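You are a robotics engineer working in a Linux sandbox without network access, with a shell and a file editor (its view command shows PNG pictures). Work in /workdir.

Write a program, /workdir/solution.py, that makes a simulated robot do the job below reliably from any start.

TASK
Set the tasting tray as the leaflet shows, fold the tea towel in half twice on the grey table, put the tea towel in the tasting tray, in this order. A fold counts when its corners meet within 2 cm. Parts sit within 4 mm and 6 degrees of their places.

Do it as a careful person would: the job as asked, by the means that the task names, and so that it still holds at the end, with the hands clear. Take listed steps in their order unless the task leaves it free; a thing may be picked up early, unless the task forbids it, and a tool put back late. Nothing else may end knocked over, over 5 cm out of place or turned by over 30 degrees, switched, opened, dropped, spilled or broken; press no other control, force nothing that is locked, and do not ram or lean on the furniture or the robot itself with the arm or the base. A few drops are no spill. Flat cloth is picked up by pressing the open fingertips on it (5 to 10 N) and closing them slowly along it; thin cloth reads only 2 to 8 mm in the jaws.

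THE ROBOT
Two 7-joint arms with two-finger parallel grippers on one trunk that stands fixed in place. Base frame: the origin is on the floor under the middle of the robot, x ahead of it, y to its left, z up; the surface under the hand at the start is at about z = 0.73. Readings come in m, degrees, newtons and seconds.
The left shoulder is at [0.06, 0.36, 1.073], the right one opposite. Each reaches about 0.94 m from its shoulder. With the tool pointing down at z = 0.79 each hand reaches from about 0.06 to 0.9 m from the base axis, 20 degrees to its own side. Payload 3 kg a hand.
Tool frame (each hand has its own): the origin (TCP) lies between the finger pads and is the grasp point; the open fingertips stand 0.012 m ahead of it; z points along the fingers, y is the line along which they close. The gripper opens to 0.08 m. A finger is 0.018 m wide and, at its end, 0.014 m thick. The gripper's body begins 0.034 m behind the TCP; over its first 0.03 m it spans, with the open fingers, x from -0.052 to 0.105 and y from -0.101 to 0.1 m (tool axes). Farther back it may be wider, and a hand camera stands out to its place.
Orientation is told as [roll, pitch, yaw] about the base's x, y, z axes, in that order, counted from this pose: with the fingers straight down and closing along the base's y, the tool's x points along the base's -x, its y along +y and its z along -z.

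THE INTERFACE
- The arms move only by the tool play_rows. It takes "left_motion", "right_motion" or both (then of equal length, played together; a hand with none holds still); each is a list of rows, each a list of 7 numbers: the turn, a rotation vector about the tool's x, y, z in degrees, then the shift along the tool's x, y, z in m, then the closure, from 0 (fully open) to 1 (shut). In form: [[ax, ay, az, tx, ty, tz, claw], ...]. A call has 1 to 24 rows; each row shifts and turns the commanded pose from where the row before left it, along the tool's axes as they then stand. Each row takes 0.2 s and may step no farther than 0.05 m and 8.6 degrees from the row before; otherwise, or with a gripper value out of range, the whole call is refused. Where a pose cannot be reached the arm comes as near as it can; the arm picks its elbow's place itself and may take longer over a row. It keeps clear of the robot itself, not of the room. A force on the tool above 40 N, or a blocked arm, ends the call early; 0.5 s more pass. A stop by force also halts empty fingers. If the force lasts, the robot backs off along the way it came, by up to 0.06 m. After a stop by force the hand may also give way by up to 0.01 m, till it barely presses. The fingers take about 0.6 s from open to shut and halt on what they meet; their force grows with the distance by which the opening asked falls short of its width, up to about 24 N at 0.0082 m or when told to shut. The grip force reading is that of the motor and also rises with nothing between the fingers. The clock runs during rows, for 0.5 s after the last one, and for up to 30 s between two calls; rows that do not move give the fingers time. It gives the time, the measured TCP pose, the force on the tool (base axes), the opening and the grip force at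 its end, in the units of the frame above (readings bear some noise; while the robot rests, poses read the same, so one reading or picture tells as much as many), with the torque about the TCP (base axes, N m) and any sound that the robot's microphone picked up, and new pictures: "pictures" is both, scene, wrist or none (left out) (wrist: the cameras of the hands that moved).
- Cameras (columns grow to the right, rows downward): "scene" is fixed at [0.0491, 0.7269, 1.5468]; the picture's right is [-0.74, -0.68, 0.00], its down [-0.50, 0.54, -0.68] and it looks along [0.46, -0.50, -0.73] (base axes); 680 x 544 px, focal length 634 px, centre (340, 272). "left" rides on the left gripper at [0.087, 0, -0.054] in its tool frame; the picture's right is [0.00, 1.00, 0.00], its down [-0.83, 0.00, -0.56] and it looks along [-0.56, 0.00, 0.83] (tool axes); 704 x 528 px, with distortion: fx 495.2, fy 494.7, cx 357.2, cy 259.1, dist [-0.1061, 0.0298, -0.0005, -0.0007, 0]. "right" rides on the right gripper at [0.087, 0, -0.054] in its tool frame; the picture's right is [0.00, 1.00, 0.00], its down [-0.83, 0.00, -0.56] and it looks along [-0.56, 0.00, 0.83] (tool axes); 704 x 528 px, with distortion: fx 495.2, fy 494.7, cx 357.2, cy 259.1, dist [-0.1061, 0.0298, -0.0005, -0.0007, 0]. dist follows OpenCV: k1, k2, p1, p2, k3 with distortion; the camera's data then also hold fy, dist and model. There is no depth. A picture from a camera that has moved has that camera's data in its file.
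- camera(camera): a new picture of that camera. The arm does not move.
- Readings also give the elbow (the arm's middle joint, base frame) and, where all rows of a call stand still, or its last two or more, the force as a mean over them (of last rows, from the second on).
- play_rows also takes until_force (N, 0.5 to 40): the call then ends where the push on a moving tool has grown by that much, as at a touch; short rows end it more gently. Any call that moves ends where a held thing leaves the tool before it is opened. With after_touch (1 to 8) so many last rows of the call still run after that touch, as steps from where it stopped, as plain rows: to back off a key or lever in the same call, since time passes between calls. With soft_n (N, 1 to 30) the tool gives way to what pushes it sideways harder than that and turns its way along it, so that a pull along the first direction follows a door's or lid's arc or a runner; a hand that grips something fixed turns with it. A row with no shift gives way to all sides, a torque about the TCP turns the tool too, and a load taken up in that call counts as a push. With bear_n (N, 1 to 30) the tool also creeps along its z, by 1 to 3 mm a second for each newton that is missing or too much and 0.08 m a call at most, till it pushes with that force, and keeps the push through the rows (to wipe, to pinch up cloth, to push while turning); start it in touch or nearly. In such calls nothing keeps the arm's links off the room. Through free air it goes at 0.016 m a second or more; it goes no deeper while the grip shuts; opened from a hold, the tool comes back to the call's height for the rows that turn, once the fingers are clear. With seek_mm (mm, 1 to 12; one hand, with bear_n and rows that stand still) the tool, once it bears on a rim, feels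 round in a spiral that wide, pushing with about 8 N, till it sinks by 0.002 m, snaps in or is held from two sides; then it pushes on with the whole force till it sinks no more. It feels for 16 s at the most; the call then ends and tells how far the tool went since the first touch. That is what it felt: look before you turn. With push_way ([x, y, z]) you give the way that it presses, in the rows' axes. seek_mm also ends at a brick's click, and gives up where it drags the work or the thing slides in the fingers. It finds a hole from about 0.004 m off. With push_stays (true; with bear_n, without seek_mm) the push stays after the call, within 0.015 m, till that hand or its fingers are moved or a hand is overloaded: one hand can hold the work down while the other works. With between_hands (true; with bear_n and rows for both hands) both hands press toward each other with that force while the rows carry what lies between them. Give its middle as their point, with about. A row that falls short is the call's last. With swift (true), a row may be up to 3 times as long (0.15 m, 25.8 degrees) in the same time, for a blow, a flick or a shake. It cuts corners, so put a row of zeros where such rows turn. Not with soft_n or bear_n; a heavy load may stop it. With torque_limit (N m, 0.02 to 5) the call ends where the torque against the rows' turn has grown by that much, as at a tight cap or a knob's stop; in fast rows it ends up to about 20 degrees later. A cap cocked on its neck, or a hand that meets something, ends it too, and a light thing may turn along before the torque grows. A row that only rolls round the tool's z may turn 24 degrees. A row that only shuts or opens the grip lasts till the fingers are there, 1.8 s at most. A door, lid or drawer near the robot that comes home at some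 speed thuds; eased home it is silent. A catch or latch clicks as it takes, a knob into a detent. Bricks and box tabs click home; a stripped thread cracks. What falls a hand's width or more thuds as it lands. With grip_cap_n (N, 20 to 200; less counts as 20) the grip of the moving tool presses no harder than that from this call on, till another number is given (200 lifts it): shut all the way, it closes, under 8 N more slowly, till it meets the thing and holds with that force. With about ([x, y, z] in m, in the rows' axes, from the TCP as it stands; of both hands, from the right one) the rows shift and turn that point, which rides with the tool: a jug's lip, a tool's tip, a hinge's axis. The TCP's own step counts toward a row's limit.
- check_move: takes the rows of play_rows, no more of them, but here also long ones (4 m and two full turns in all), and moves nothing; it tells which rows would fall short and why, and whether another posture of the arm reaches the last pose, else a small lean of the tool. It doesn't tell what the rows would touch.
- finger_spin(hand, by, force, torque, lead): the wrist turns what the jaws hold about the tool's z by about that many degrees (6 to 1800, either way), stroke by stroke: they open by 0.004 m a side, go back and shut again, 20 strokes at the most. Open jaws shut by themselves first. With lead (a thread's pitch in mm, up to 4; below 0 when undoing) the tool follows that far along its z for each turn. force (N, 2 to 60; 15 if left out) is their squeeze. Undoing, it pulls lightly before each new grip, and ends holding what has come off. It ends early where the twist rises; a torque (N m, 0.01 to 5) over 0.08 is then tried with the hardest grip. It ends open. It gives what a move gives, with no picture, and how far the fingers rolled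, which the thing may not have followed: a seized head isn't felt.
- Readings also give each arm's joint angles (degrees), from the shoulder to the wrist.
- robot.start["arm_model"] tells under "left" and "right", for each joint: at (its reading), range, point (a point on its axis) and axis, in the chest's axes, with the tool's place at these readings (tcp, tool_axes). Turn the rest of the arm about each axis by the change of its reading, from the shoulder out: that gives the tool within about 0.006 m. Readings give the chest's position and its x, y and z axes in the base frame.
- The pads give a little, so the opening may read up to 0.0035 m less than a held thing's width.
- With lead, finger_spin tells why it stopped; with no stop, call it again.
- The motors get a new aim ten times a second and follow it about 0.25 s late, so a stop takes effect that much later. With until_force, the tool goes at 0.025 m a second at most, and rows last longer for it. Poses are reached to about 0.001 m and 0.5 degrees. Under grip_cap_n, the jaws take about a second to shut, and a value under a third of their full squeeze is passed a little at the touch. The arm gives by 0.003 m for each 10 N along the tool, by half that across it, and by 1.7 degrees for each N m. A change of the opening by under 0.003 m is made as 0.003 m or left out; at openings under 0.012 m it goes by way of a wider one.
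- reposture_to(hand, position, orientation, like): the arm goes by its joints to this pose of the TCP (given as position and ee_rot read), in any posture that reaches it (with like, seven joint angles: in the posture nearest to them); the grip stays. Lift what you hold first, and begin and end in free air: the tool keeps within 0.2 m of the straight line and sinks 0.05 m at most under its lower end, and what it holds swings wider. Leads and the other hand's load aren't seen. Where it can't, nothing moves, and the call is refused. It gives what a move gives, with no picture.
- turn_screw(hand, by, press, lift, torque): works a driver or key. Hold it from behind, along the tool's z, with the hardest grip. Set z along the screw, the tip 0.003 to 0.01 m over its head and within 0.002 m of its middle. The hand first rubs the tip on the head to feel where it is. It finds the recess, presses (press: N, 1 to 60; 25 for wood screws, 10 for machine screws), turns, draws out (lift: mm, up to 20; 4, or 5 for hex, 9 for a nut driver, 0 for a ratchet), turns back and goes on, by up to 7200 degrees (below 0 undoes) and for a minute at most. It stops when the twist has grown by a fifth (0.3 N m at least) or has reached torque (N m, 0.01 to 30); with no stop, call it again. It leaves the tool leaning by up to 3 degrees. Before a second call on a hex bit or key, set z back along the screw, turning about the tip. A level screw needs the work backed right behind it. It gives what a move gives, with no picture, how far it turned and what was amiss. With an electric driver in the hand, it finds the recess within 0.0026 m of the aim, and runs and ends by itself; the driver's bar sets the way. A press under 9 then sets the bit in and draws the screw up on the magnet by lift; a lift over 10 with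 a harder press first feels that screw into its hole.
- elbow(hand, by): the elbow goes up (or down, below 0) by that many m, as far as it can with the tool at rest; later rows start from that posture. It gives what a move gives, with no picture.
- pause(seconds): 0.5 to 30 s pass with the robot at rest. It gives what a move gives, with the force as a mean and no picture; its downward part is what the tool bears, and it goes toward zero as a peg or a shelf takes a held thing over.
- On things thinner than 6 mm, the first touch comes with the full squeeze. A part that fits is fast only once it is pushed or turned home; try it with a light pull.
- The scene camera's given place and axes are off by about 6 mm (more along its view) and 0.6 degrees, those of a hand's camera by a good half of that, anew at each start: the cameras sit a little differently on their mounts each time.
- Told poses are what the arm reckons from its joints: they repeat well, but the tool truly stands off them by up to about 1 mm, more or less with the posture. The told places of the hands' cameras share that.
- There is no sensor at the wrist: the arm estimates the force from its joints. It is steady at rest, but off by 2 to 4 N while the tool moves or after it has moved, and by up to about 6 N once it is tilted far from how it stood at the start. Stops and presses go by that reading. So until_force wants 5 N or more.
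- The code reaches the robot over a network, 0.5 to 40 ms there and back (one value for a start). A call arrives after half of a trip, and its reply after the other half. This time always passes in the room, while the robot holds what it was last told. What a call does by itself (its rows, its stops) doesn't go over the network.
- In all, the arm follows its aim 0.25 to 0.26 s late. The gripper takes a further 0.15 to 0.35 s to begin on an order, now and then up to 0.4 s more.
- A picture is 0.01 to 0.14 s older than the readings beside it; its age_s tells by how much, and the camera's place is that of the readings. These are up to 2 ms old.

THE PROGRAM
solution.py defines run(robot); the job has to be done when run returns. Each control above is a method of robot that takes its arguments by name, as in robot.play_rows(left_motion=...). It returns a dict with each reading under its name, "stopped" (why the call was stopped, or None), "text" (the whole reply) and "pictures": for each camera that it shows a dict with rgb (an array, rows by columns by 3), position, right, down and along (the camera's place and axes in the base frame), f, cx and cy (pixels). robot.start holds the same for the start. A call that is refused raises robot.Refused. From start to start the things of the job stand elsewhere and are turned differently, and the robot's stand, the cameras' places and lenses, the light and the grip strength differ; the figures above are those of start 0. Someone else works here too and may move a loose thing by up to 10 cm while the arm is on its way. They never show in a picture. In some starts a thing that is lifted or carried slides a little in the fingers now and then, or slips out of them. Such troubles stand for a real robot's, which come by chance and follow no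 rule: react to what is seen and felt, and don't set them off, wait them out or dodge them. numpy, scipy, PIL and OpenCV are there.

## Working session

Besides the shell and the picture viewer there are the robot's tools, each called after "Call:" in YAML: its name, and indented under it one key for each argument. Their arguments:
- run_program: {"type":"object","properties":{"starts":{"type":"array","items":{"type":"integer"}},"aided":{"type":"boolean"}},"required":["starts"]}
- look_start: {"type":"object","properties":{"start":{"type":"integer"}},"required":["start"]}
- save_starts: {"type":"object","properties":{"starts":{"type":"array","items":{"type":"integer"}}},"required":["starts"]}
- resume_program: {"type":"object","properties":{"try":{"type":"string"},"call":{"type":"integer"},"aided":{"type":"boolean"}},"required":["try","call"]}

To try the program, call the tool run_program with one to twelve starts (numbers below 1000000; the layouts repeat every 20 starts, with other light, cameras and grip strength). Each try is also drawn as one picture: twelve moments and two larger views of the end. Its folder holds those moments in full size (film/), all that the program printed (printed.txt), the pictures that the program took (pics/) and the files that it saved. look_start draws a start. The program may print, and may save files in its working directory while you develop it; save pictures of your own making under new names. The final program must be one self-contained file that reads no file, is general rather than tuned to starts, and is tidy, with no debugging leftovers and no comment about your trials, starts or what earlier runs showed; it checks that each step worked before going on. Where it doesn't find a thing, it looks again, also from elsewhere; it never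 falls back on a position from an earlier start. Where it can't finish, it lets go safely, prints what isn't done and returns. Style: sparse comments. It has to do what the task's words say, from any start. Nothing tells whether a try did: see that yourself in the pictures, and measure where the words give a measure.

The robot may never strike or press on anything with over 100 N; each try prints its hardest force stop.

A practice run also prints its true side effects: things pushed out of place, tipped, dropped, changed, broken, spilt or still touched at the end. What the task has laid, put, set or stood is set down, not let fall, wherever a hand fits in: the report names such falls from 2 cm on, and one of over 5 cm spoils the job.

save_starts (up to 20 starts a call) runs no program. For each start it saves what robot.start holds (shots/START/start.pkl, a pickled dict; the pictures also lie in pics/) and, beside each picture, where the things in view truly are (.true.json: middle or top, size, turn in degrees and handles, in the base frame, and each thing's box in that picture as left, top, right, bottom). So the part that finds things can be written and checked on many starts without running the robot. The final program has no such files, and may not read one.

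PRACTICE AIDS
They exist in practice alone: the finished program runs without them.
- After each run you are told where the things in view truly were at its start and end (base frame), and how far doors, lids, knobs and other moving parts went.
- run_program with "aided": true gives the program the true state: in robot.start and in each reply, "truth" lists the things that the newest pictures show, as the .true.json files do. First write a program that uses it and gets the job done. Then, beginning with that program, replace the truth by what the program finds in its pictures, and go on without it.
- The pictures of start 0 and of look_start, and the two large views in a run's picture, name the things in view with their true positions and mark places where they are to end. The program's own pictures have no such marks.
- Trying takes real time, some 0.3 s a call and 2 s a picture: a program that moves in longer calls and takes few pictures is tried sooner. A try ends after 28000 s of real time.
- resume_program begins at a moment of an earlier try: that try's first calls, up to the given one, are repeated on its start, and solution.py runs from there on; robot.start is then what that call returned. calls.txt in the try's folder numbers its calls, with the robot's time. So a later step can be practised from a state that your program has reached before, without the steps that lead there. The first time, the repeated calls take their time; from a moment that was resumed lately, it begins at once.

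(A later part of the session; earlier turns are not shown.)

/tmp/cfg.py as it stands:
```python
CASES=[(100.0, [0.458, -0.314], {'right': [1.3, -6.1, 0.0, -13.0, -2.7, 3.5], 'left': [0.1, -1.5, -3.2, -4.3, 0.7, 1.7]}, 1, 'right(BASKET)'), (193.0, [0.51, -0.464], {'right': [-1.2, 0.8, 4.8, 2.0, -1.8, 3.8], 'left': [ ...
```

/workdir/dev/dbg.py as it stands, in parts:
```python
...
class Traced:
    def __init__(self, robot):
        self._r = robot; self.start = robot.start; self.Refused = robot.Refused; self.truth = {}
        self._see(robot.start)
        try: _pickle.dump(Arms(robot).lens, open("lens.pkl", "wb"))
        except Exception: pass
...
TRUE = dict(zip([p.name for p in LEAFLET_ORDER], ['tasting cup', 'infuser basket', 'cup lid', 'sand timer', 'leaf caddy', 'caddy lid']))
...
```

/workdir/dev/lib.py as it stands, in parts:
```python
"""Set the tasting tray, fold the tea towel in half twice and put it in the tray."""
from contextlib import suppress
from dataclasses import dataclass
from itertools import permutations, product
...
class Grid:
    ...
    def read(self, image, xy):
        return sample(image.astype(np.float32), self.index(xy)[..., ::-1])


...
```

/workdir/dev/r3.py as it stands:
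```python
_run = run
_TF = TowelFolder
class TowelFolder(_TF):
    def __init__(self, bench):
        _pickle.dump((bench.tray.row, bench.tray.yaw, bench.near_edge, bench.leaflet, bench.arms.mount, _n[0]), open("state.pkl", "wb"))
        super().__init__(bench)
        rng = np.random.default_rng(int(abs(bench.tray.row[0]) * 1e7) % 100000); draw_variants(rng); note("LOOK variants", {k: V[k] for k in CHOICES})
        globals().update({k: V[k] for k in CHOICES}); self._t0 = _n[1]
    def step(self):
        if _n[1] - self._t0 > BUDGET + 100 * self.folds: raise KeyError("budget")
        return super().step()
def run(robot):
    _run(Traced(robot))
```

```bash
cd /workdir && cat src/20_parts.py src/25_fallen.py
```

```text
# ---------------------------------------------------------------- the parts and the tray

DECK, FLOOR, WALL = 0.016, 0.006, 0.028
# Pockets, from the cup's to the caddy's: (place along their row, radius).
POCKETS = ((0.066, 0.0272), (-0.008, 0.0165), (-0.072, 0.020))


def is_red(r, b):
    return ramp(r, 0.4, 0.7) * ramp(b, -0.7, -0.45)


def is_teal(r, b):
    return ramp(-r, 0.15, 0.35) * ramp(b, -0.22, -0.1)


def is_brass(r, b):
    return ramp(-b, 0.65, 0.95) * ramp(r, 0.0, 0.12)


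def is_green(r, b):
    return ramp(-r, 0.03, 0.15) * ramp(-b, 0.12, 0.25)


def is_grey(r, b):
    return ramp(np.hypot(r, b), 0.3, 0.18)


@dataclass(frozen=True)
class Part:
    """A round part. Heights count from its foot; a circle is (height, radius)."""
    name: str
    colour: object
    height: float
    radius: float
    face: tuple      # circles seen whole from above
    sides: tuple     # circles of which only the near arc shows
    grip: float      # width where it is gripped
    tips: float      # how low the fingertips may reach
    pocket: int
    under: object    # the part that it rests on, if any
    seat: float      # its foot over the table when in place
    entry: float     # its foot over the table when it meets the rim


CUP = Part("cup", is_grey, 0.066, 0.0296, ((0.066, 0.0296), (0.066, 0.0261)), ((0.001, 0.0258),),
           0.058, 0.041, 0, None, FLOOR, DECK)
BASKET = Part("basket", is_grey, 0.055, 0.0296, ((0.055, 0.0296), (0.055, 0.026)), ((0.0405, 0.0296), (0.001, 0.0208)),
              0.058, 0.0422, 0, CUP, 0.030, 0.072)
CUP_LID = Part("cup lid", is_teal, 0.026, 0.0295, ((0.0095, 0.0294), (0.026, 0.0078)), (),
               0.015, 0.012, 0, BASKET, 0.078, 0.085)
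TIMER = Part("sand timer", is_red, 0.084, 0.016, ((0.082, 0.0158),), ((0.072, 0.0157), (0.001, 0.0155)),
             0.031, 0.064, 1, None, FLOOR, DECK)
CADDY = Part("caddy", is_green, 0.046, 0.0195, ((0.046, 0.0195), (0.046, 0.0168)), ((0.0005, 0.019),),
             0.0386, 0.026, 2, None, FLOOR, DECK)
CADDY_LID = Part("caddy lid", is_brass, 0.024, 0.0196, ((0.008, 0.0196), (0.024, 0.0058)), (),
                 0.013, 0.011, 2, CADDY, 0.045, 0.052)
LEAFLET_ORDER = (CUP, BASKET, CUP_LID, TIMER, CADDY, CADDY_LID)


@dataclass
class Tray:
    row: np.ndarray   # middle of the row of pockets
    yaw: float

    def spot(self, ahead, left):
        return self.row + ahead * way(self.yaw) + left * way(self.yaw + 90)

    def pocket(self, k):
        return self.spot(0, POCKETS[k][0])

    def local(self, points):
        return (np.asarray(points)[..., :2] - self.row) @ np.array([way(self.yaw), way(self.yaw + 90)]).T

    def gap(self, points):
        """Level distance from its outline, below 0 inside."""
        q = np.abs(self.local(points) - [0.137, 0]) - [0.185, 0.105]
        return np.linalg.norm(np.maximum(q, 0), axis=-1) + np.minimum(q.max(-1), 0)


def part_score(view, part, grid, foot=0.0):
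    height, radius = part.face[0]
    rgb, valid = view.chart(grid, foot + height)
    ring = ring_score(edge_field(np.log(rgb + 8), valid, 0.8), [r for h, r in part.face if h == height], grid.cell)
    tint = part.colour(*hues(blur(rgb, 1))) * valid
    return np.maximum(ring, 0) * ramp(ring_mean(tint, 0, radius - 0.001, grid.cell), 0.25, 0.7)


def spot_part(view, part, grid, foot=0.0, count=3):
    """Likely places of a standing part, best first: (score, xy)."""
    return [(s, grid.xy(k)) for s, k in peaks(part_score(view, part, grid, foot), part.radius / grid.cell, count)]


def spot_tray(view, grid, seated=()):
    """The tray by its three pockets, or by the parts that sit in them: (score, tray)."""
    rgb, valid = view.chart(grid, DECK)
    field = edge_field(np.log(rgb + 8), valid, 0.8)
    r, b = hues(rgb)
    wood = ramp(r, 0.08, 0.18) * ramp(-b, 0.25, 0.4)
    rings = [np.maximum(ring_score(field, [radius], grid.cell), 0) * ring_mean(wood, radius, radius + 0.008, grid.cell)
             for _, radius in POCKETS]
    for k, part in {part.pocket: part for part in seated}.items():
        rings[k] = np.maximum(rings[k], part_score(view, part, grid, part.seat))
    best = (0.0, None)
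    yaws = np.arange(-180, 180, 0.5)
    along = np.stack([way(y + 90) for y in yaws])
    near = [blur(cv2.dilate(ring.astype(np.float32), np.ones((5, 5))), 1.5) for ring in rings]
    for score, index in peaks(rings[0], 0.02 / grid.cell, 4):
        rows = grid.xy(index) - POCKETS[0][0] * along
        total = np.cbrt(score * np.prod([grid.read(near[k], rows + POCKETS[k][0] * along) for k in (1, 2)], axis=0))
        k = total.argmax()
        if total[k] > best[0]:
            best = (float(total[k]), Tray(rows[k], float(yaws[k])))
    return best


def outline(circles, towards=None, arc=180, count=64):
    """Points and tangents of circles round the z axis, within `arc` degrees of a heading."""
    angle = np.radians((towards or 0) + np.linspace(-arc, arc, int(count * arc / 180) + 8, endpoint=False))
    radial = np.c_[np.cos(angle), np.sin(angle), 0 * angle]
    points = [radial * r + UP * h for h, r in circles]
    return np.reshape(points, (-1, 3)), np.tile(np.cross(UP, radial), (len(circles), 1))


def posed(points, pose):
    """A pose is the foot's place and a rotation vector."""
    return Rotation.from_rotvec(pose[3:]).apply(points) + pose[:3]


def fit_outline(view, points, tangents, place, start, slack, held=False):
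    """Fit an outline to the edges. place(parameters) gives its pose; returns the parameters and the share that fits."""
    start, slack = np.array(start, float), np.array(slack, float)
    values, share = start, 0.0
    for reach in (0.002, 0.0012, 0.0008):
        pose = place(values)
        uv = view.project(posed(points, pose))
        along = view.project(posed(points + 0.0005 * tangents, pose)) - uv
        normal = along[:, ::-1] * [1, -1] / (np.linalg.norm(along, axis=1)[:, None] + 1e-9)
        span = max(reach * view.focal[0] / np.linalg.norm(pose[:3] - view.place), 2.0)
        steps = np.linspace(-span, span, 25)
        profile = sample(view.log, uv[:, None] + normal[:, None] * steps[:, None])
        slope = np.linalg.norm(np.gradient(profile, steps, axis=1), axis=2)
        k = (slope * np.exp(-0.25 * (steps / span) ** 2)).argmax(1)
        shown = (uv > 2).all(1) & (uv < np.array(view.free.shape[::-1]) - 3).all(1)
        if not held:
            shown &= sample(view.free, uv) > 0.99
        good = shown & (k > 0) & (k < 24) & (slope.max(1) > 0.025)
        if good.sum() < 12:
            return values, 0.0
        edge = (uv + normal * steps[k][:, None])[good]

        def misfit(v):
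            off = ((view.project(posed(points[good], place(v))) - edge) * normal[good]).sum(1)
            return np.r_[off / 0.6, (v - start) / slack]

        fit = least_squares(misfit, values, loss="soft_l1", x_scale=slack, max_nfev=15)
        values = fit.x
        share = (np.abs(fit.fun[:good.sum()]) < 2.5).sum() / max(shown.sum(), 0.6 * len(points))
    return values, float(share)


def fit_level(view, circles, foot, sides=(), give=1e-5):
    """Refine the foot of something round and upright; `give` is how far its height may be off."""
    whole, near = outline(circles), outline(sides, heading(view.place - foot), 55)
    points, tangents = (np.r_[a, b] for a, b in zip(whole, near))
    return fit_outline(view, points, tangents, lambda v: np.r_[v, 0, 0, 0], foot, [0.01, 0.01, give])


def fit_pockets(view, tray):
    """The tray as this picture shows it, and the middles of the pockets that were seen."""
    _, guess = max((spot_tray(view, Grid.around(tray.row, 0.16, 0.001)), (0.45, tray)), key=lambda s: s[0])
    seen = {}
    for k, (_, radius) in enumerate(POCKETS):
        if view.sees(at(guess.pocket(k), DECK)):
            foot, share = fit_level(view, [(DECK, radius)], at(guess.pocket(k)))
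            if share > 0.6:
                seen[k] = foot + UP * DECK
    if len(seen) < 2:
        return None, seen
    first, last = min(seen), max(seen)
    yaw = heading(seen[first] - seen[last]) - 90
    return Tray(np.mean([p[:2] - POCKETS[k][0] * way(yaw + 90) for k, p in seen.items()], 0), yaw), seen


def fit_part(view, part, foot, reach=0.045):
    """The foot of the part near this place and at its height, or None."""
    score, xy = spot_part(view, part, Grid.around(foot, reach, 0.0007), foot[2] - TABLE, 1)[0]
    found, share = fit_level(view, part.face, np.r_[xy, foot[2]], give=0.003)
    ray = found + UP * part.face[0][0] - view.place
    return found + ray * (foot[2] - found[2]) / ray[2] if score > 0.22 and share > 0.5 else None


def whiteness(view, part, foot):
    """How much lighter the part's rim is than the grey round it, as a log ratio."""
    grid = Grid.around(foot, 0.07, 0.001)
    rgb, valid = view.chart(grid, foot[2] - TABLE + part.height)
    light, r = np.log(rgb.mean(2) + 4), np.linalg.norm(grid.points()[..., :2] - foot[:2], axis=2)
    table = (r > 0.036) & valid & (is_grey(*hues(rgb)) > 0.5)
    return np.median(light[np.abs(r - 0.0278) < 0.001]) - np.median(light[table]) if table.any() else 1.0


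def locate(views, part, foot):
    """The foot of a standing part from two views, its height included, or None."""
    rise = UP * part.face[0][0]
    for reach in (0.045, 0.035):
        feet = [fit_part(view, part, foot, reach) for view in views]
        if any(f is None for f in feet):
            return None
        rays = [unit(f + rise - view.place) for f, view in zip(feet, views)]
        across = [np.eye(3) - np.outer(ray, ray) for ray in rays]
        foot = np.linalg.solve(sum(across), sum(a @ view.place for a, view in zip(across, views))) - rise
    return foot if TABLE - 0.004 < foot[2] < TABLE + 0.1 else None


def fit_mount(sightings, mount, layout, slack):
    """The camera's offset on its mount that makes the views agree on a rigid layout of marks, placed within `slack`."""
    bearings = [(view, key, (p - view.place) @ view.pose()[1]) for view, seen in sightings for key, p in seen.items()]
    middle = np.mean(list(layout.values()), axis=0)

    def misfit(v):
        errors = []
        for view, key, bearing in bearings:
            place, axes = view.pose(v[:6])
            q = (spin(np.degrees(v[8])) @ (layout[key] - middle) + middle + [v[6], v[7], 0] - place) @ axes
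            errors.append((q[:2] - bearing[:2] * q[2] / bearing[2]) / (0.0002 + 0.0007 * q[2]))
        return np.r_[np.ravel(errors), v[:3] / 0.004, v[3:6] / 0.007, v[6:8] / slack, v[8] / (5 * slack)]

    fit = least_squares(misfit, np.r_[mount, 0, 0, 0], loss="soft_l1", x_scale=1e-3)
    return fit.x[:6], float(np.median(np.abs(fit.fun[:2 * len(bearings)])))


def straight_edge(evidence, grid, least):
    """The best line running about along y: (x at y = 0, slope), or None."""
    rows, columns = np.nonzero(evidence > 0.1)
    xy, weight = grid.xy(np.c_[rows, columns]), evidence[rows, columns] * grid.cell
    best = (least, None)
    for slope in np.tan(np.radians(np.arange(-30, 30.1, 0.4))):
        bins = np.round((xy[:, 0] - slope * xy[:, 1] + 2) / grid.cell).astype(int)
        votes = np.convolve(np.bincount(bins, weight, 3), np.ones(3), "same")
        if votes.max() > best[0]:
            best = (votes.max(), (votes.argmax() * grid.cell - 2, slope))
    return best[1]


def border_marks(rgb, valid):
    """Going down the rows: where a plain grey top begins, and where something paler stands on it."""
    log, valid = np.log(rgb + 8), cv2.erode(valid.astype(np.uint8), np.ones((15, 5)))
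    crest = np.linalg.norm(slopes(log)[0], axis=2)
    crest = ramp(crest, 0.03, 0.07) * (crest >= ndimage.maximum_filter1d(crest, 5, axis=0)) * valid
    soft = blur(log, 1.2)
    before, after, well_before = (np.roll(soft, n, 0) for n in (4, -4, 7))
    grey_before, grey_after = (is_grey(*hues(np.exp(v) - 8)) for v in (before, after))
    paler = ramp(after.mean(2) - np.maximum(before, well_before).mean(2), 0.08, 0.2)
    plain = np.roll(ramp(blur(np.linalg.norm(slopes(soft), axis=0).mean(2), 6), 0.012, 0.007), -25, 0)
    differs = ramp(np.linalg.norm(after - before, axis=2), 0.1, 0.2) * ramp(hues(np.exp(before) - 8)[0], -0.4, -0.25)
    return crest * grey_after * plain * differs, crest * grey_before * grey_after * paler


def spot_borders(view, grid):
    """The table's near edge and the leaflet's foot."""
    top, paler = border_marks(*view.chart(grid))
    edge = straight_edge(top, grid, 0.12)
    x, y, _ = np.moveaxis(grid.points(), -1, 0)
    behind = x > edge[0] + edge[1] * y + 0.15 if edge else True
    return edge, straight_edge(paler * behind, grid, 0.14)


def spot_table_end(view, grid):
    """The table's left end: (y at x = 0, slope), or None."""
    high = grid.xy(np.array(grid.shape) - 1)
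    top, _ = border_marks(*(np.ascontiguousarray(np.rot90(image)) for image in view.chart(grid)))
    edge = straight_edge(top, Grid((-high[1], grid.low[0]), (-grid.low[1], high[0]), grid.cell), 0.12)
    return edge and (-edge[0], -edge[1])
# ---------------------------------------------------------------- parts that have tipped over

# (height, radius) from the foot up.
PROFILES = {CUP: ((0, 0.0258), (0.066, 0.0296)),
            BASKET: ((0, 0.0208), (0.0405, 0.0235), (0.0405, 0.0296), (0.055, 0.0296)),
            TIMER: ((0, 0.0157), (0.012, 0.0157), (0.072, 0.0157), (0.084, 0.0157)),
            CADDY: ((0, 0.0193), (0.046, 0.0195))}


def units(vectors):
    return vectors / (np.linalg.norm(vectors, axis=-1, keepdims=True) + 1e-9)


def contour(part, middles, axes, eye):
    """For each pose, the points and steps of the part's outline; a step is nil where the eye cannot see it."""
    profile = np.array(PROFILES[part]) - [part.height / 2, 0]
    sight = units(eye - middles)
    side = units(np.cross(axes, sight))
    basis = np.stack([np.cross(side, axes), side, axes], 1)
    facing = (axes * sight).sum(1)[:, None]
    angle = np.radians(np.arange(15, 360, 30))
    radial, around = (np.c_[np.cos(angle + turn), np.sin(angle + turn), 0 * angle] for turn in (0, np.pi / 2))
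    near = radial[:, 0] > 0
    circles = [(*circle, near | (end * facing > 0.1)) for circle, end in zip(profile, [-1, *[0] * (len(profile) - 2), 1])]
    circles += [(profile[-1, 0], radius, (facing > 0.2) | (near < 0)) for _, radius in part.face[1:]]
    pieces = [(radial * radius + UP * height, around * radius * np.pi / 6, shown) for height, radius, shown in circles]
    for low, high in zip(profile, profile[1:]):
        count = int(np.ceil((high[0] - low[0]) / 0.012))
        for k, sign in np.ndindex(count, 2):
            point, step = (np.array([[0, (-1) ** sign * r, h]]) for h, r in (low + (high - low) * (k + 0.5) / count, (high - low) / count))
            pieces.append((point, step, np.abs(facing) < 0.95))
    points, steps, shown = (np.concatenate(some, axis) for some, axis in zip(zip(*pieces), (0, 0, 1)))
    return middles[:, None] + points @ basis, steps @ basis * shown[..., None]


def edge_planes(view, blurring):
    """Twelve pictures, one above the other, of the edges that run at 0, 15, 30 ... degrees."""
    a, b = edge_field(view.log, view.free > 0, 0.6)
    planes = [np.maximum(a * np.cos(turn) - b * np.sin(turn), 0) ** 2 for turn in np.radians(np.arange(0, 360, 30))]
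    return np.vstack([blur(cv2.dilate(plane, disc(round(blurring))), 0.3 + blurring / 2) for plane in np.float32(planes)])


def pose_scores(part, views, planes, middles, axes):
    """How well each pose's outline runs along edges, over the views that show it."""
    total, length = 0.0, 0.0
    for view, edges in zip(views, planes):
        points, steps = contour(part, middles, axes, view.place)
        uv = view.project(points)
        u, v = np.moveaxis(view.project(points + 0.1 * steps) - uv, -1, 0)
        weight = np.hypot(u, v) * sample(view.free, uv) * np.linalg.norm(view.place - middles, axis=1)[:, None] / view.focal[0]
        uv[..., 1] += np.round(np.degrees(np.arctan2(v, u)) / 15) % 12 * len(view.free)
        total, length = total + (sample(edges, uv) * weight).sum(1), length + weight.sum(1)
    return total / (length + 0.015)


def lowest(part, axes):
    """How far the part reaches below its middle."""
    rise = axes[..., 2]
    return np.max([r * np.sqrt(np.maximum(1 - rise ** 2, 0)) - (h - part.height / 2) * rise for h, r in PROFILES[part]], axis=0)


def search_pose(views, part, xy, reach):
    """(score, middle, axis) of the part near this place: random poses, of which the best are varied ever more finely."""
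    views = [view for view in views if view.sees(at(xy, 0.025))][:4]
    if len(views) < 2:
        return 0.0, at(xy), UP
    random = np.random.default_rng(0)
    axes = units(random.normal(size=(12000, 3)))
    middles = np.c_[xy[:2] + random.uniform(-reach, reach, (len(axes), 2)),
                    TABLE + lowest(part, axes) + random.exponential(0.004, len(axes))]
    for spread, keep in ((0.003, 300), (0.002, 100), (0.0012, 40), (0.0007, 20), (0.0004, 10), (0.0004, 1)):
        planes = [edge_planes(view, 0.8 * spread * view.focal[0] / np.linalg.norm(view.place - at(xy))) for view in views]
        scores = pose_scores(part, views, planes, middles, axes)
        best = np.argsort(-scores)[:keep]
        picks = np.resize(best, 6 * keep + 500)
        noise = random.normal(size=(2, len(picks), 3)) * spread
        noise[:, :keep] = 0
        axes, middles = units(axes[picks] + 2 * noise[0] / part.height), middles[picks] + noise[1]
        axes, middles = np.r_[axes, -axes], np.r_[middles, middles]
        middles[:, 2] = np.maximum(middles[:, 2], TABLE + lowest(part, axes) - 0.002)
    return float(scores.max()), middles[0], axes[0]


def sand_down(views, middle, axis):
    """The timer's ends are alike, but the sand lies in the lower bulb."""
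    ends = middle + np.outer([-0.019, 0.019], axis)
    lower, upper = np.median([sample(blur(view.rgb, 3), view.project(ends)) @ [1, 0, -1] for view in views], axis=0)
    return axis if lower > upper else -axis


def stray_spots(views, part, grid, count):
    """Small patches in the part's colour that are rich in edges in all views, best first."""
    marks = []
    for view in views:
        rgb, valid = view.chart(grid, 0.025)
        busy = np.hypot(*edge_field(np.log(blur(rgb, 0.8) + 8), valid, 0.8)) ** 2 * part.colour(*hues(blur(rgb, 1)))
        mark = ring_mean(busy, 0, 0.035, grid.cell) - ring_mean(busy, 0.05, 0.07, grid.cell)
        marks.append(np.ma.array(mark, mask=ring_mean(valid, 0, 0.03, grid.cell) < 0.9))
    marks = np.ma.array(marks)
    score = np.ma.median(marks, 0).filled(0) * (marks.count(0) > 1)
    return [grid.xy(index) for value, index in peaks(score, 0.03 / grid.cell, count) if value > 0]
```

```bash
cd /workdir && cat > dev/strip.py <<'E'
import ast, glob, re
text = "\n\n\n".join(open(f).read().strip("\n") for f in sorted(glob.glob("/workdir/src/*.py"))) + "\n"
lines = [l for l in text.split("\n") if not re.match(r"\s+(note|rec)\(", l)]
text = "\n".join(lines)
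tree = ast.parse(text)
for node in ast.walk(tree):
    if isinstance(node, ast.ExceptHandler) and node.name:
        if not any(isinstance(n, ast.Name) and n.id == node.name for b in node.body for n in ast.walk(b)):
            lines[node.lineno - 1] = lines[node.lineno - 1].replace(" as " + node.name, "")
text = "\n".join(lines)
text = text.replace('"""\nfrom contextlib', '"""\nfrom contextlib')
tree = ast.parse(text)
for f in ast.walk(tree):
    if isinstance(f, ast.FunctionDef):
        stores = {n.id for n in ast.walk(f) if isinstance(n, ast.Name) and isinstance(n.ctx, ast.Store)} | {a.arg for a in f.args.args}
        loads = {n.id for n in ast.walk(f) if isinstance(n, ast.Name) and isinstance(n.ctx, ast.Load)}
        if stores - loads - {"_", "self", "cls"}: print("unused in", f.name, stores - loads - {"_", "self", "cls"})
        if len(re.findall(r"\b" + f.name + r"\b", text)) < 2 and f.name != "__init__": print("unused function", f.name)
for n in tree.body:
    if isinstance(n, ast.Assign):
        for t in ast.walk(n.targets[0]):
            if isinstance(t, ast.Name) and len(re.findall(r"\b" + t.id + r"\b", text)) < 2: print("unused constant", t.id)
attrs = {n.attr for n in ast.walk(tree) if isinstance(n, ast.Attribute) and isinstance(n.ctx, ast.Store)}
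print("unread attrs", attrs - {n.attr for n in ast.walk(tree) if isinstance(n, ast.Attribute) and isinstance(n.ctx, ast.Load)})
assert not re.search(r"truth|TRUE|spy\(|note\(|rec\(", text)
open("/workdir/final.py", "w").write(text)
print(len(lines), "lines; longest", max(map(len, lines)))
E
python3 dev/strip.py; echo 'BUDGET=1000; CHOICES={}' > /tmp/cfg.py; ./mk dev/dbg.py dev/r3.py /tmp/cfg.py
```

```text
unread attrs set()
2123 lines; longest 160
```

Call:
run_program:
  starts: [43,44,45,46,47,48,50,52,53,54,55,56]
  aided: true

```text
start 43: the program ran to its end; ended at 1308 s after 790 calls; force stops 5, the hardest at 40 N; side effects: none; picture: runs/153_start43/film.png
truly, at the start (base frame, m): tasting cup middle [0.478, -0.13, 0.763], turned -100.0 degrees; infuser basket middle [0.587, -0.091, 0.757], turned 41.0 degrees; cup lid middle [0.709, 0.056, 0.743], turned 77.0 degrees; sand timer middle [0.71, -0.126, 0.772], turned -134.0 degrees; leaf caddy middle [0.485, -0.044, 0.753], turned -141.0 degrees; caddy lid middle [0.51, 0.06, 0.742], turned -75.0 degrees; tea towel middle [0.586, 0.281, 0.752], its own corners [[0.465, 0.27, 0.732], [0.576, 0.24, 0.731], [0.716, 0.368, 0.732], [0.685, 0.277, 0.766]], 19% lying open; grey table top [0.68, 0.015, 0.73], turned -90.0 degrees; tasting tray top [0.643, -0.315, 0.736], turned -90.0 degrees; tasting tray middle [0.595, -0.315, 0.744], turned -90.0 degrees; tasting tray leaflet middle [0.868, 0.018, 0.863], turned -90.0 degrees
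truly, at the end (base frame, m): tasting cup middle [0.458, -0.25, 0.769], turned -121.0 degrees; infuser basket middle [0.459, -0.251, 0.787], turned 41.0 degrees; cup lid middle [0.459, -0.251, 0.821], turned 79.0 degrees; sand timer middle [0.458, -0.324, 0.778], turned 146.0 degrees; leaf caddy middle [0.458, -0.388, 0.759], turned 169.0 degrees; caddy lid middle [0.457, -0.388, 0.787], turned -8.0 degrees; tea towel middle [0.462, 0.138, 0.736], its own corners [[0.445, -0.102, 0.731], [0.516, 0.01, 0.734], [0.4, 0.39, 0.733], [0.623, 0.289, 0.731]], 54% lying open; grey table top [0.68, 0.015, 0.73], turned -90.0 degrees; tasting tray top [0.643, -0.315, 0.736], turned -90.0 degrees; tasting tray middle [0.595, -0.315, 0.744], turned -90.0 degrees
Not done: the towel is not folded and in the tray ('budget').

start 44: the program ran to its end; ended at 613 s after 403 calls; force stops 1, the hardest at 40 N; side effects: none; picture: runs/153_start44/film.png
truly, at the start (base frame, m): tasting cup middle [0.666, -0.098, 0.763], turned 64.0 degrees; infuser basket middle [0.427, 0.02, 0.757], turned 97.0 degrees; cup lid middle [0.582, 0.075, 0.743], turned -134.0 degrees; sand timer middle [0.49, -0.112, 0.772], turned -178.0 degrees; leaf caddy middle [0.394, -0.096, 0.753], turned 142.0 degrees; caddy lid middle [0.576, -0.079, 0.742], turned 173.0 degrees; tea towel middle [0.524, 0.223, 0.752], its own corners [[0.394, 0.225, 0.731], [0.494, 0.184, 0.731], [0.655, 0.294, 0.733], [0.565, 0.233, 0.769]], 20% lying open; grey table top [0.63, 0.015, 0.73], turned -90.0 degrees; tasting tray top [0.593, -0.315, 0.736], turned -90.0 degrees; tasting tray middle [0.545, -0.315, 0.744], turned -90.0 degrees; tasting tray leaflet middle [0.828, 0.027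, 0.863], turned -89.0 degrees
truly, at the end (base frame, m): tasting cup middle [0.409, -0.248, 0.769], turned 64.0 degrees; infuser basket middle [0.409, -0.247, 0.787], turned 96.0 degrees; cup lid middle [0.409, -0.247, 0.821], turned -134.0 degrees; sand timer middle [0.409, -0.323, 0.778], turned 102.0 degrees; leaf caddy middle [0.408, -0.388, 0.759], turned 92.0 degrees; caddy lid middle [0.408, -0.388, 0.787], turned -117.0 degrees; tea towel middle [0.586, -0.311, 0.744], its own corners [[0.494, -0.238, 0.737], [0.491, -0.241, 0.738], [0.494, -0.236, 0.743], [0.492, -0.239, 0.748]], 23% lying open; grey table top [0.63, 0.015, 0.73], turned -90.0 degrees; tasting tray top [0.593, -0.315, 0.736], turned -90.0 degrees; tasting tray middle [0.545, -0.315, 0.744], turned -90.0 degrees

start 45: the program ran to its end; ended at 1089 s after 689 calls; force stops 0; side effects: none; picture: runs/153_start45/film.png
truly, at the start (base frame, m): tasting cup middle [0.544, -0.117, 0.763], turned 162.0 degrees; infuser basket middle [0.645, 0.027, 0.757], turned 85.0 degrees; cup lid middle [0.736, -0.146, 0.743], turned 114.0 degrees; sand timer middle [0.498, 0.098, 0.772], turned -171.0 degrees; leaf caddy middle [0.758, -0.036, 0.753], turned 37.0 degrees; caddy lid middle [0.561, 0.041, 0.742], turned -172.0 degrees; tea towel middle [0.628, 0.234, 0.75], its own corners [[0.499, 0.234, 0.733], [0.585, 0.181, 0.731], [0.769, 0.285, 0.756], [0.747, 0.312, 0.731]], 22% lying open; grey table top [0.73, 0.015, 0.73], turned -90.0 degrees; tasting tray top [0.693, -0.315, 0.736], turned -90.0 degrees; tasting tray middle [0.645, -0.315, 0.744], turned -90.0 degrees
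truly, at the end (base frame, m): tasting cup middle [0.508, -0.248, 0.769], turned 161.0 degrees; infuser basket middle [0.508, -0.247, 0.787], turned 79.0 degrees; cup lid middle [0.508, -0.247, 0.821], turned 94.0 degrees; sand timer middle [0.508, -0.322, 0.778], turned 110.0 degrees; leaf caddy middle [0.508, -0.387, 0.759], turned 87.0 degrees; caddy lid middle [0.507, -0.388, 0.787], turned -100.0 degrees; tea towel middle [0.682, -0.312, 0.746], its own corners [[0.583, -0.246, 0.741], [0.591, -0.246, 0.751], [0.572, -0.236, 0.737], [0.575, -0.255, 0.74]], 23% lying open; grey table top [0.73, 0.015, 0.73], turned -90.0 degrees; tasting tray top [0.693, -0.315, 0.736], turned -90.0 degrees; tasting tray middle [0.645, -0.315, 0.744], turned -90.0 degrees

start 46: the program ran to its end; ended at 1054 s after 648 calls; force stops 0; side effects: none; picture: runs/153_start46/film.png
truly, at the start (base frame, m): tasting cup middle [0.534, -0.083, 0.763], turned -57.0 degrees; infuser basket middle [0.597, -0.246, 0.757], turned 113.0 degrees; cup lid middle [0.718, -0.239, 0.743], turned 135.0 degrees; sand timer middle [0.504, -0.003, 0.772], turned -170.0 degrees; leaf caddy middle [0.725, -0.109, 0.753], turned 32.0 degrees; caddy lid middle [0.515, -0.237, 0.742], turned -57.0 degrees; tea towel middle [0.635, 0.134, 0.75], its own corners [[0.513, 0.077, 0.733], [0.615, 0.087, 0.731], [0.696, 0.261, 0.731], [0.69, 0.109, 0.753]], 19% lying open; grey table top [0.73, -0.085, 0.73], turned -90.0 degrees; tasting tray top [0.693, -0.415, 0.736], turned -90.0 degrees; tasting tray middle [0.645, -0.415, 0.744], turned -90.0 degrees; tasting tray leaflet middle [0.912, -0.058, 0.863], turned -92.0 degrees
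truly, at the end (base frame, m): tasting cup middle [0.509, -0.35, 0.769], turned -62.0 degrees; infuser basket middle [0.509, -0.351, 0.787], turned 154.0 degrees; cup lid middle [0.508, -0.352, 0.821], turned 166.0 degrees; sand timer middle [0.508, -0.423, 0.778], turned 111.0 degrees; leaf caddy middle [0.509, -0.487, 0.759], turned 78.0 degrees; caddy lid middle [0.51, -0.487, 0.787], turned -28.0 degrees; tea towel middle [0.69, -0.413, 0.744], its own corners [[0.58, -0.357, 0.738], [0.596, -0.325, 0.743], [0.578, -0.358, 0.749], [0.579, -0.36, 0.743]], 26% lying open; grey table top [0.73, -0.085, 0.73], turned -90.0 degrees; tasting tray top [0.693, -0.415, 0.736], turned -90.0 degrees; tasting tray middle [0.645, -0.415, 0.744], turned -90.0 degrees

start 47: the program ran to its end; ended at 1265 s after 755 calls; force stops 1, the hardest at 40 N; side effects: none; picture: runs/153_start47/film.png
truly, at the start (base frame, m): tasting cup middle [0.652, 0.071, 0.763], turned -155.0 degrees; infuser basket middle [0.528, -0.158, 0.757], turned -99.0 degrees; cup lid middle [0.454, -0.009, 0.743], turned 141.0 degrees; sand timer middle [0.658, -0.029, 0.772], turned -18.0 degrees; leaf caddy middle [0.556, -0.088, 0.753], turned 94.0 degrees; caddy lid middle [0.665, -0.146, 0.742], turned -150.0 degrees; tea towel middle [0.546, 0.192, 0.752], its own corners [[0.418, 0.19, 0.731], [0.496, 0.142, 0.731], [0.676, 0.262, 0.731], [0.611, 0.241, 0.731]], 18% lying open; grey table top [0.63, 0.015, 0.73], turned -90.0 degrees; tasting tray top [0.593, -0.315, 0.736], turned -90.0 degrees; tasting tray middle [0.545, -0.315, 0.744], turned -90.0 degrees; tasting tray leaflet middle [0.824, 0.077, 0.863], turned -90.0 degrees
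truly, at the end (base frame, m): tasting cup middle [0.408, -0.249, 0.769], turned -115.0 degrees; infuser basket middle [0.407, -0.249, 0.787], turned -39.0 degrees; cup lid middle [0.408, -0.249, 0.821], turned 141.0 degrees; sand timer middle [0.408, -0.322, 0.778], turned -97.0 degrees; leaf caddy middle [0.408, -0.387, 0.759], turned 43.0 degrees; caddy lid middle [0.409, -0.387, 0.787], turned -80.0 degrees; tea towel middle [0.505, 0.138, 0.733], its own corners [[0.363, -0.087, 0.734], [0.632, -0.074, 0.744], [0.629, 0.363, 0.731], [0.379, 0.359, 0.731]], 90% lying open; grey table top [0.63, 0.015, 0.73], turned -90.0 degrees; tasting tray top [0.593, -0.315, 0.736], turned -90.0 degrees; tasting tray middle [0.545, -0.315, 0.744], turned -90.0 degrees
Not done: the towel is not folded and in the tray ('budget').

start 48: the program ran to its end; ended at 1248 s after 734 calls; force stops 2, the hardest at 40 N; side effects: none; picture: runs/153_start48/film.png
truly, at the start (base frame, m): tasting cup middle [0.475, -0.013, 0.763], turned -158.0 degrees; infuser basket middle [0.378, -0.099, 0.757], turned -120.0 degrees; cup lid middle [0.641, -0.126, 0.743], turned -157.0 degrees; sand timer middle [0.583, 0.016, 0.772], turned -177.0 degrees; leaf caddy middle [0.575, -0.042, 0.753], turned 117.0 degrees; caddy lid middle [0.665, 0.022, 0.742], turned -8.0 degrees; tea towel middle [0.55, 0.226, 0.751], its own corners [[0.424, 0.183, 0.732], [0.522, 0.165, 0.731], [0.648, 0.326, 0.731], [0.603, 0.317, 0.731]], 20% lying open; grey table top [0.68, 0.015, 0.73], turned -90.0 degrees; tasting tray top [0.643, -0.315, 0.736], turned -90.0 degrees; tasting tray middle [0.595, -0.315, 0.744], turned -90.0 degrees
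truly, at the end (base frame, m): tasting cup middle [0.458, -0.247, 0.769], turned -158.0 degrees; infuser basket middle [0.457, -0.246, 0.787], turned -120.0 degrees; cup lid middle [0.457, -0.246, 0.821], turned -157.0 degrees; sand timer middle [0.457, -0.322, 0.778], turned -97.0 degrees; leaf caddy middle [0.457, -0.387, 0.759], turned 66.0 degrees; caddy lid middle [0.456, -0.387, 0.787], turned 61.0 degrees; tea towel middle [0.545, 0.149, 0.732], its own corners [[0.695, 0.364, 0.741], [0.411, 0.376, 0.738], [0.39, -0.067, 0.735], [0.682, -0.075, 0.739]], 97% lying open; grey table top [0.68, 0.015, 0.73], turned -90.0 degrees; tasting tray top [0.643, -0.314, 0.736], turned -90.0 degrees; tasting tray middle [0.595, -0.314, 0.744], turned -90.0 degrees
truly, parts that move: door lever turns from 0 (shut) to 40 (open) degrees: -0 at the start, -0 to -0 on the way, -0 at the end
Not done: the towel is not folded and in the tray ('budget').

start 50: the program ran to its end; ended at 1105 s after 865 calls; force stops 0; side effects: none; picture: runs/153_start50/film.png
truly, at the start (base frame, m): tasting cup middle [0.517, -0.202, 0.763], turned 97.0 degrees; infuser basket middle [0.658, -0.103, 0.757], turned 104.0 degrees; cup lid middle [0.678, -0.198, 0.743], turned -150.0 degrees; sand timer middle [0.733, -0.062, 0.772], turned 48.0 degrees; leaf caddy middle [0.437, 0.041, 0.753], turned 37.0 degrees; caddy lid middle [0.521, -0.042, 0.742], turned -85.0 degrees; tea towel middle [0.587, 0.219, 0.749], its own corners [[0.465, 0.155, 0.731], [0.558, 0.153, 0.731], [0.7, 0.324, 0.731], [0.645, 0.185, 0.731]], 20% lying open; grey table top [0.68, -0.035, 0.73], turned -90.0 degrees; tasting tray top [0.643, -0.365, 0.736], turned -90.0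 degrees; tasting tray middle [0.595, -0.365, 0.744], turned -90.0 degrees; tasting tray leaflet middle [0.874, -0.035, 0.863], turned -90.0 degrees
truly, at the end (base frame, m): tasting cup middle [0.459, -0.299, 0.769], turned 137.0 degrees; infuser basket middle [0.46, -0.299, 0.787], turned 42.0 degrees; cup lid middle [0.461, -0.299, 0.821], turned -150.0 degrees; sand timer middle [0.459, -0.373, 0.778], turned 160.0 degrees; leaf caddy middle [0.459, -0.437, 0.759], turned 5.0 degrees; caddy lid middle [0.654, -0.296, 0.749], turned 36.0 degrees; tea towel middle [0.587, 0.219, 0.749], its own corners [[0.465, 0.155, 0.731], [0.558, 0.153, 0.731], [0.7, 0.324, 0.731], [0.645, 0.185, 0.731]], 20% lying open; grey table top [0.68, -0.035, 0.73], turned -90.0 degrees; tasting tray top [0.643, -0.365, 0.736], turned -90.0 degrees; tasting tray middle [0.595, -0.365, 0.744], turned -90.0 degrees
Not done: the tray is not set; the towel is not folded and in the tray (the caddy lid could not be set).

start 52: the program ran to its end; ended at 1318 s after 777 calls; force stops 1, the hardest at 40 N; side effects: none; picture: runs/153_start52/film.png
truly, at the start (base frame, m): tasting cup middle [0.56, -0.064, 0.763], turned 4.0 degrees; infuser basket middle [0.726, -0.109, 0.757], turned 77.0 degrees; cup lid middle [0.746, 0.052, 0.743], turned -139.0 degrees; sand timer middle [0.615, -0.176, 0.772], turned -178.0 degrees; leaf caddy middle [0.598, 0.076, 0.753], turned -98.0 degrees; caddy lid middle [0.661, -0.005, 0.742], turned -135.0 degrees; tea towel middle [0.651, 0.269, 0.752], its own corners [[0.53, 0.293, 0.732], [0.607, 0.228, 0.731], [0.789, 0.316, 0.731], [0.696, 0.26, 0.745]], 19% lying open; grey table top [0.73, 0.015, 0.73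], turned -90.0 degrees; tasting tray top [0.693, -0.315, 0.736], turned -90.0 degrees; tasting tray middle [0.645, -0.315, 0.744], turned -90.0 degrees
truly, at the end (base frame, m): tasting cup middle [0.507, -0.248, 0.769], turned 14.0 degrees; infuser basket middle [0.508, -0.248, 0.787], turned 77.0 degrees; cup lid middle [0.509, -0.248, 0.821], turned -149.0 degrees; sand timer middle [0.508, -0.323, 0.778], turned 102.0 degrees; leaf caddy middle [0.508, -0.387, 0.759], turned -148.0 degrees; caddy lid middle [0.507, -0.387, 0.787], turned -65.0 degrees; tea towel middle [0.522, 0.17, 0.735], its own corners [[0.423, 0.379, 0.738], [0.673, 0.312, 0.749], [0.539, -0.086, 0.731], [0.526, 0.026, 0.731]], 63% lying open; grey table top [0.73, 0.015, 0.73], turned -90.0 degrees; tasting tray top [0.693, -0.315, 0.736], turned -90.0 degrees; tasting tray middle [0.645, -0.315, 0.744], turned -90.0 degrees
Not done: the towel is not folded and in the tray ('budget').

start 53: the program ran to its end; ended at 1247 s after 729 calls; force stops 4, the hardest at 40 N; side effects: none; picture: runs/153_start53/film.png
truly, at the start (base frame, m): tasting cup middle [0.458, -0.245, 0.763], turned -105.0 degrees; infuser basket middle [0.634, -0.314, 0.757], turned -176.0 degrees; cup lid middle [0.48, -0.127, 0.743], turned 46.0 degrees; sand timer middle [0.566, -0.193, 0.772], turned -79.0 degrees; leaf caddy middle [0.663, -0.226, 0.753], turned -167.0 degrees; caddy lid middle [0.694, -0.091, 0.742], turned 133.0 degrees; tea towel middle [0.547, 0.088, 0.75], its own corners [[0.422, 0.097, 0.731], [0.505, 0.045, 0.731], [0.7, 0.125, 0.731], [0.571, 0.022, 0.735]], 19% lying open; grey table top [0.68, -0.135, 0.73], turned -90.0 degrees; tasting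 tray top [0.643, -0.465, 0.736], turned -90.0 degrees; tasting tray leaflet middle [0.874, -0.135, 0.863], turned -90.0 degrees; tasting tray middle [0.595, -0.465, 0.744], turned -90.0 degrees
truly, at the end (base frame, m): tasting cup middle [0.458, -0.399, 0.769], turned -105.0 degrees; infuser basket middle [0.458, -0.4, 0.787], turned -176.0 degrees; cup lid middle [0.459, -0.401, 0.821], turned 46.0 degrees; sand timer middle [0.457, -0.474, 0.778], turned -159.0 degrees; leaf caddy middle [0.458, -0.537, 0.759], turned 143.0 degrees; caddy lid middle [0.457, -0.537, 0.787], turned -157.0 degrees; tea towel middle [0.547, 0.039, 0.732], its own corners [[0.703, 0.248, 0.744], [0.43, 0.257, 0.755], [0.391, -0.176, 0.734], [0.683, -0.182, 0.735]], 97% lying open; grey table top [0.68, -0.135, 0.73], turned -90.0 degrees; tasting tray top [0.643, -0.465, 0.736], turned -90.0 degrees; tasting tray middle [0.595, -0.465, 0.744], turned -90.0 degrees
Not done: the towel is not folded and in the tray ('budget').

start 54: the program ran to its end; ended at 1353 s after 845 calls; force stops 0; side effects: none; picture: runs/153_start54/film.png
truly, at the start (base frame, m): tasting cup middle [0.709, -0.282, 0.763], turned 54.0 degrees; infuser basket middle [0.587, -0.263, 0.757], turned -38.0 degrees; cup lid middle [0.404, -0.162, 0.743], turned 170.0 degrees; sand timer middle [0.666, -0.077, 0.772], turned 179.0 degrees; leaf caddy middle [0.633, -0.156, 0.753], turned -10.0 degrees; caddy lid middle [0.547, -0.182, 0.742], turned 72.0 degrees; tea towel middle [0.591, 0.152, 0.748], its own corners [[0.467, 0.139, 0.732], [0.549, 0.105, 0.731], [0.717, 0.232, 0.731], [0.628, 0.174, 0.763]], 20% lying open; grey table top [0.68, -0.135, 0.73], turned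 -90.0 degrees; tasting tray top [0.643, -0.465, 0.736], turned -90.0 degrees; tasting tray middle [0.595, -0.465, 0.744], turned -90.0 degrees; tasting tray leaflet middle [0.882, -0.124, 0.863], turned -90.0 degrees
truly, at the end (base frame, m): tasting cup middle [0.458, -0.398, 0.769], turned 54.0 degrees; infuser basket middle [0.458, -0.397, 0.787], turned -38.0 degrees; cup lid middle [0.458, -0.396, 0.821], turned 170.0 degrees; sand timer middle [0.458, -0.472, 0.778], turned 99.0 degrees; leaf caddy middle [0.458, -0.537, 0.759], turned -53.0 degrees; caddy lid middle [0.458, -0.537, 0.787], turned 146.0 degrees; tea towel middle [0.554, 0.065, 0.732], its own corners [[0.672, 0.177, 0.748], [0.421, 0.245, 0.745], [0.407, -0.149, 0.731], [0.684, -0.141, 0.731]], 88% lying open; grey table top [0.68, -0.135, 0.73], turned -90.0 degrees; tasting tray top [0.643, -0.465, 0.736], turned -90.0 degrees; tasting tray middle [0.595, -0.465, 0.744], turned -90.0 degrees
truly, parts that move: door lever turns from 0 (shut) to 40 (open) degrees: -0 at the start, -0 to -0 on the way, -0 at the end
Not done: the towel is not folded and in the tray ('budget').

start 55: the program ran to its end; ended at 1265 s after 770 calls; force stops 3, the hardest at 40 N; side effects: none; picture: runs/153_start55/film.png
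truly, at the start (base frame, m): tasting cup middle [0.544, -0.229, 0.763], turned 165.0 degrees; infuser basket middle [0.71, -0.243, 0.757], turned 91.0 degrees; cup lid middle [0.582, -0.136, 0.743], turned 103.0 degrees; sand timer middle [0.509, -0.152, 0.772], turned -153.0 degrees; leaf caddy middle [0.642, -0.265, 0.753], turned -81.0 degrees; caddy lid middle [0.679, -0.055, 0.742], turned 0.0 degrees; tea towel middle [0.654, 0.114, 0.751], its own corners [[0.528, 0.103, 0.731], [0.632, 0.069, 0.731], [0.788, 0.165, 0.767], [0.716, 0.074, 0.758]], 19% lying open; grey table top [0.73, -0.085, 0.73], turned -90.0 degrees; tasting tray top [0.693, -0.415, 0.736], turned -90.0 degrees; tasting tray middle [0.645, -0.415, 0.744], turned -90.0 degrees
truly, at the end (base frame, m): tasting cup middle [0.509, -0.347, 0.769], turned -175.0 degrees; infuser basket middle [0.509, -0.346, 0.787], turned 51.0 degrees; cup lid middle [0.509, -0.346, 0.821], turned 132.0 degrees; sand timer middle [0.509, -0.421, 0.778], turned 127.0 degrees; leaf caddy middle [0.508, -0.486, 0.759], turned -60.0 degrees; caddy lid middle [0.509, -0.486, 0.787], turned 68.0 degrees; tea towel middle [0.584, 0.063, 0.732], its own corners [[0.456, 0.298, 0.731], [0.727, 0.264, 0.746], [0.713, -0.168, 0.742], [0.422, -0.147, 0.735]], 99% lying open; grey table top [0.73, -0.085, 0.73], turned -90.0 degrees; tasting tray top [0.693, -0.414, 0.736], turned -90.0 degrees; tasting tray middle [0.645, -0.414, 0.744], turned -90.0 degrees
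Not done: the towel is not folded and in the tray ('budget').

start 56: the program ran to its end; ended at 871 s after 543 calls; force stops 0; side effects: none; picture: runs/153_start56/film.png
truly, at the start (base frame, m): tasting cup middle [0.611, -0.022, 0.763], turned -112.0 degrees; infuser basket middle [0.639, -0.155, 0.757], turned 88.0 degrees; cup lid middle [0.737, -0.21, 0.743], turned 174.0 degrees; sand timer middle [0.731, -0.034, 0.772], turned 45.0 degrees; leaf caddy middle [0.529, -0.06, 0.753], turned -123.0 degrees; caddy lid middle [0.523, -0.197, 0.742], turned 136.0 degrees; tea towel middle [0.662, 0.213, 0.751], its own corners [[0.523, 0.188, 0.748], [0.612, 0.166, 0.731], [0.805, 0.265, 0.731], [0.673, 0.159, 0.755]], 22% lying open; grey table top [0.78, -0.035, 0.73], turned -90.0 degrees; tasting tray top [0.743, -0.365, 0.736], turned -90.0 degrees; tasting tray middle [0.695, -0.365, 0.744], turned -90.0 degrees
truly, at the end (base frame, m): tasting cup middle [0.558, -0.299, 0.769], turned -112.0 degrees; infuser basket middle [0.557, -0.3, 0.787], turned 88.0 degrees; cup lid middle [0.558, -0.3, 0.821], turned -126.0 degrees; sand timer middle [0.557, -0.373, 0.778], turned -35.0 degrees; leaf caddy middle [0.558, -0.437, 0.759], turned -143.0 degrees; caddy lid middle [0.559, -0.438, 0.787], turned -123.0 degrees; tea towel middle [0.733, -0.361, 0.743], its own corners [[0.628, -0.295, 0.738], [0.637, -0.281, 0.737], [0.628, -0.293, 0.753], [0.625, -0.295, 0.747]], 25% lying open; grey table top [0.78, -0.035, 0.73], turned -90.0 degrees; tasting tray top [0.743, -0.365, 0.736], turned -90.0 degrees; tasting tray middle [0.695, -0.365, 0.744], turned -90.0 degrees
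```

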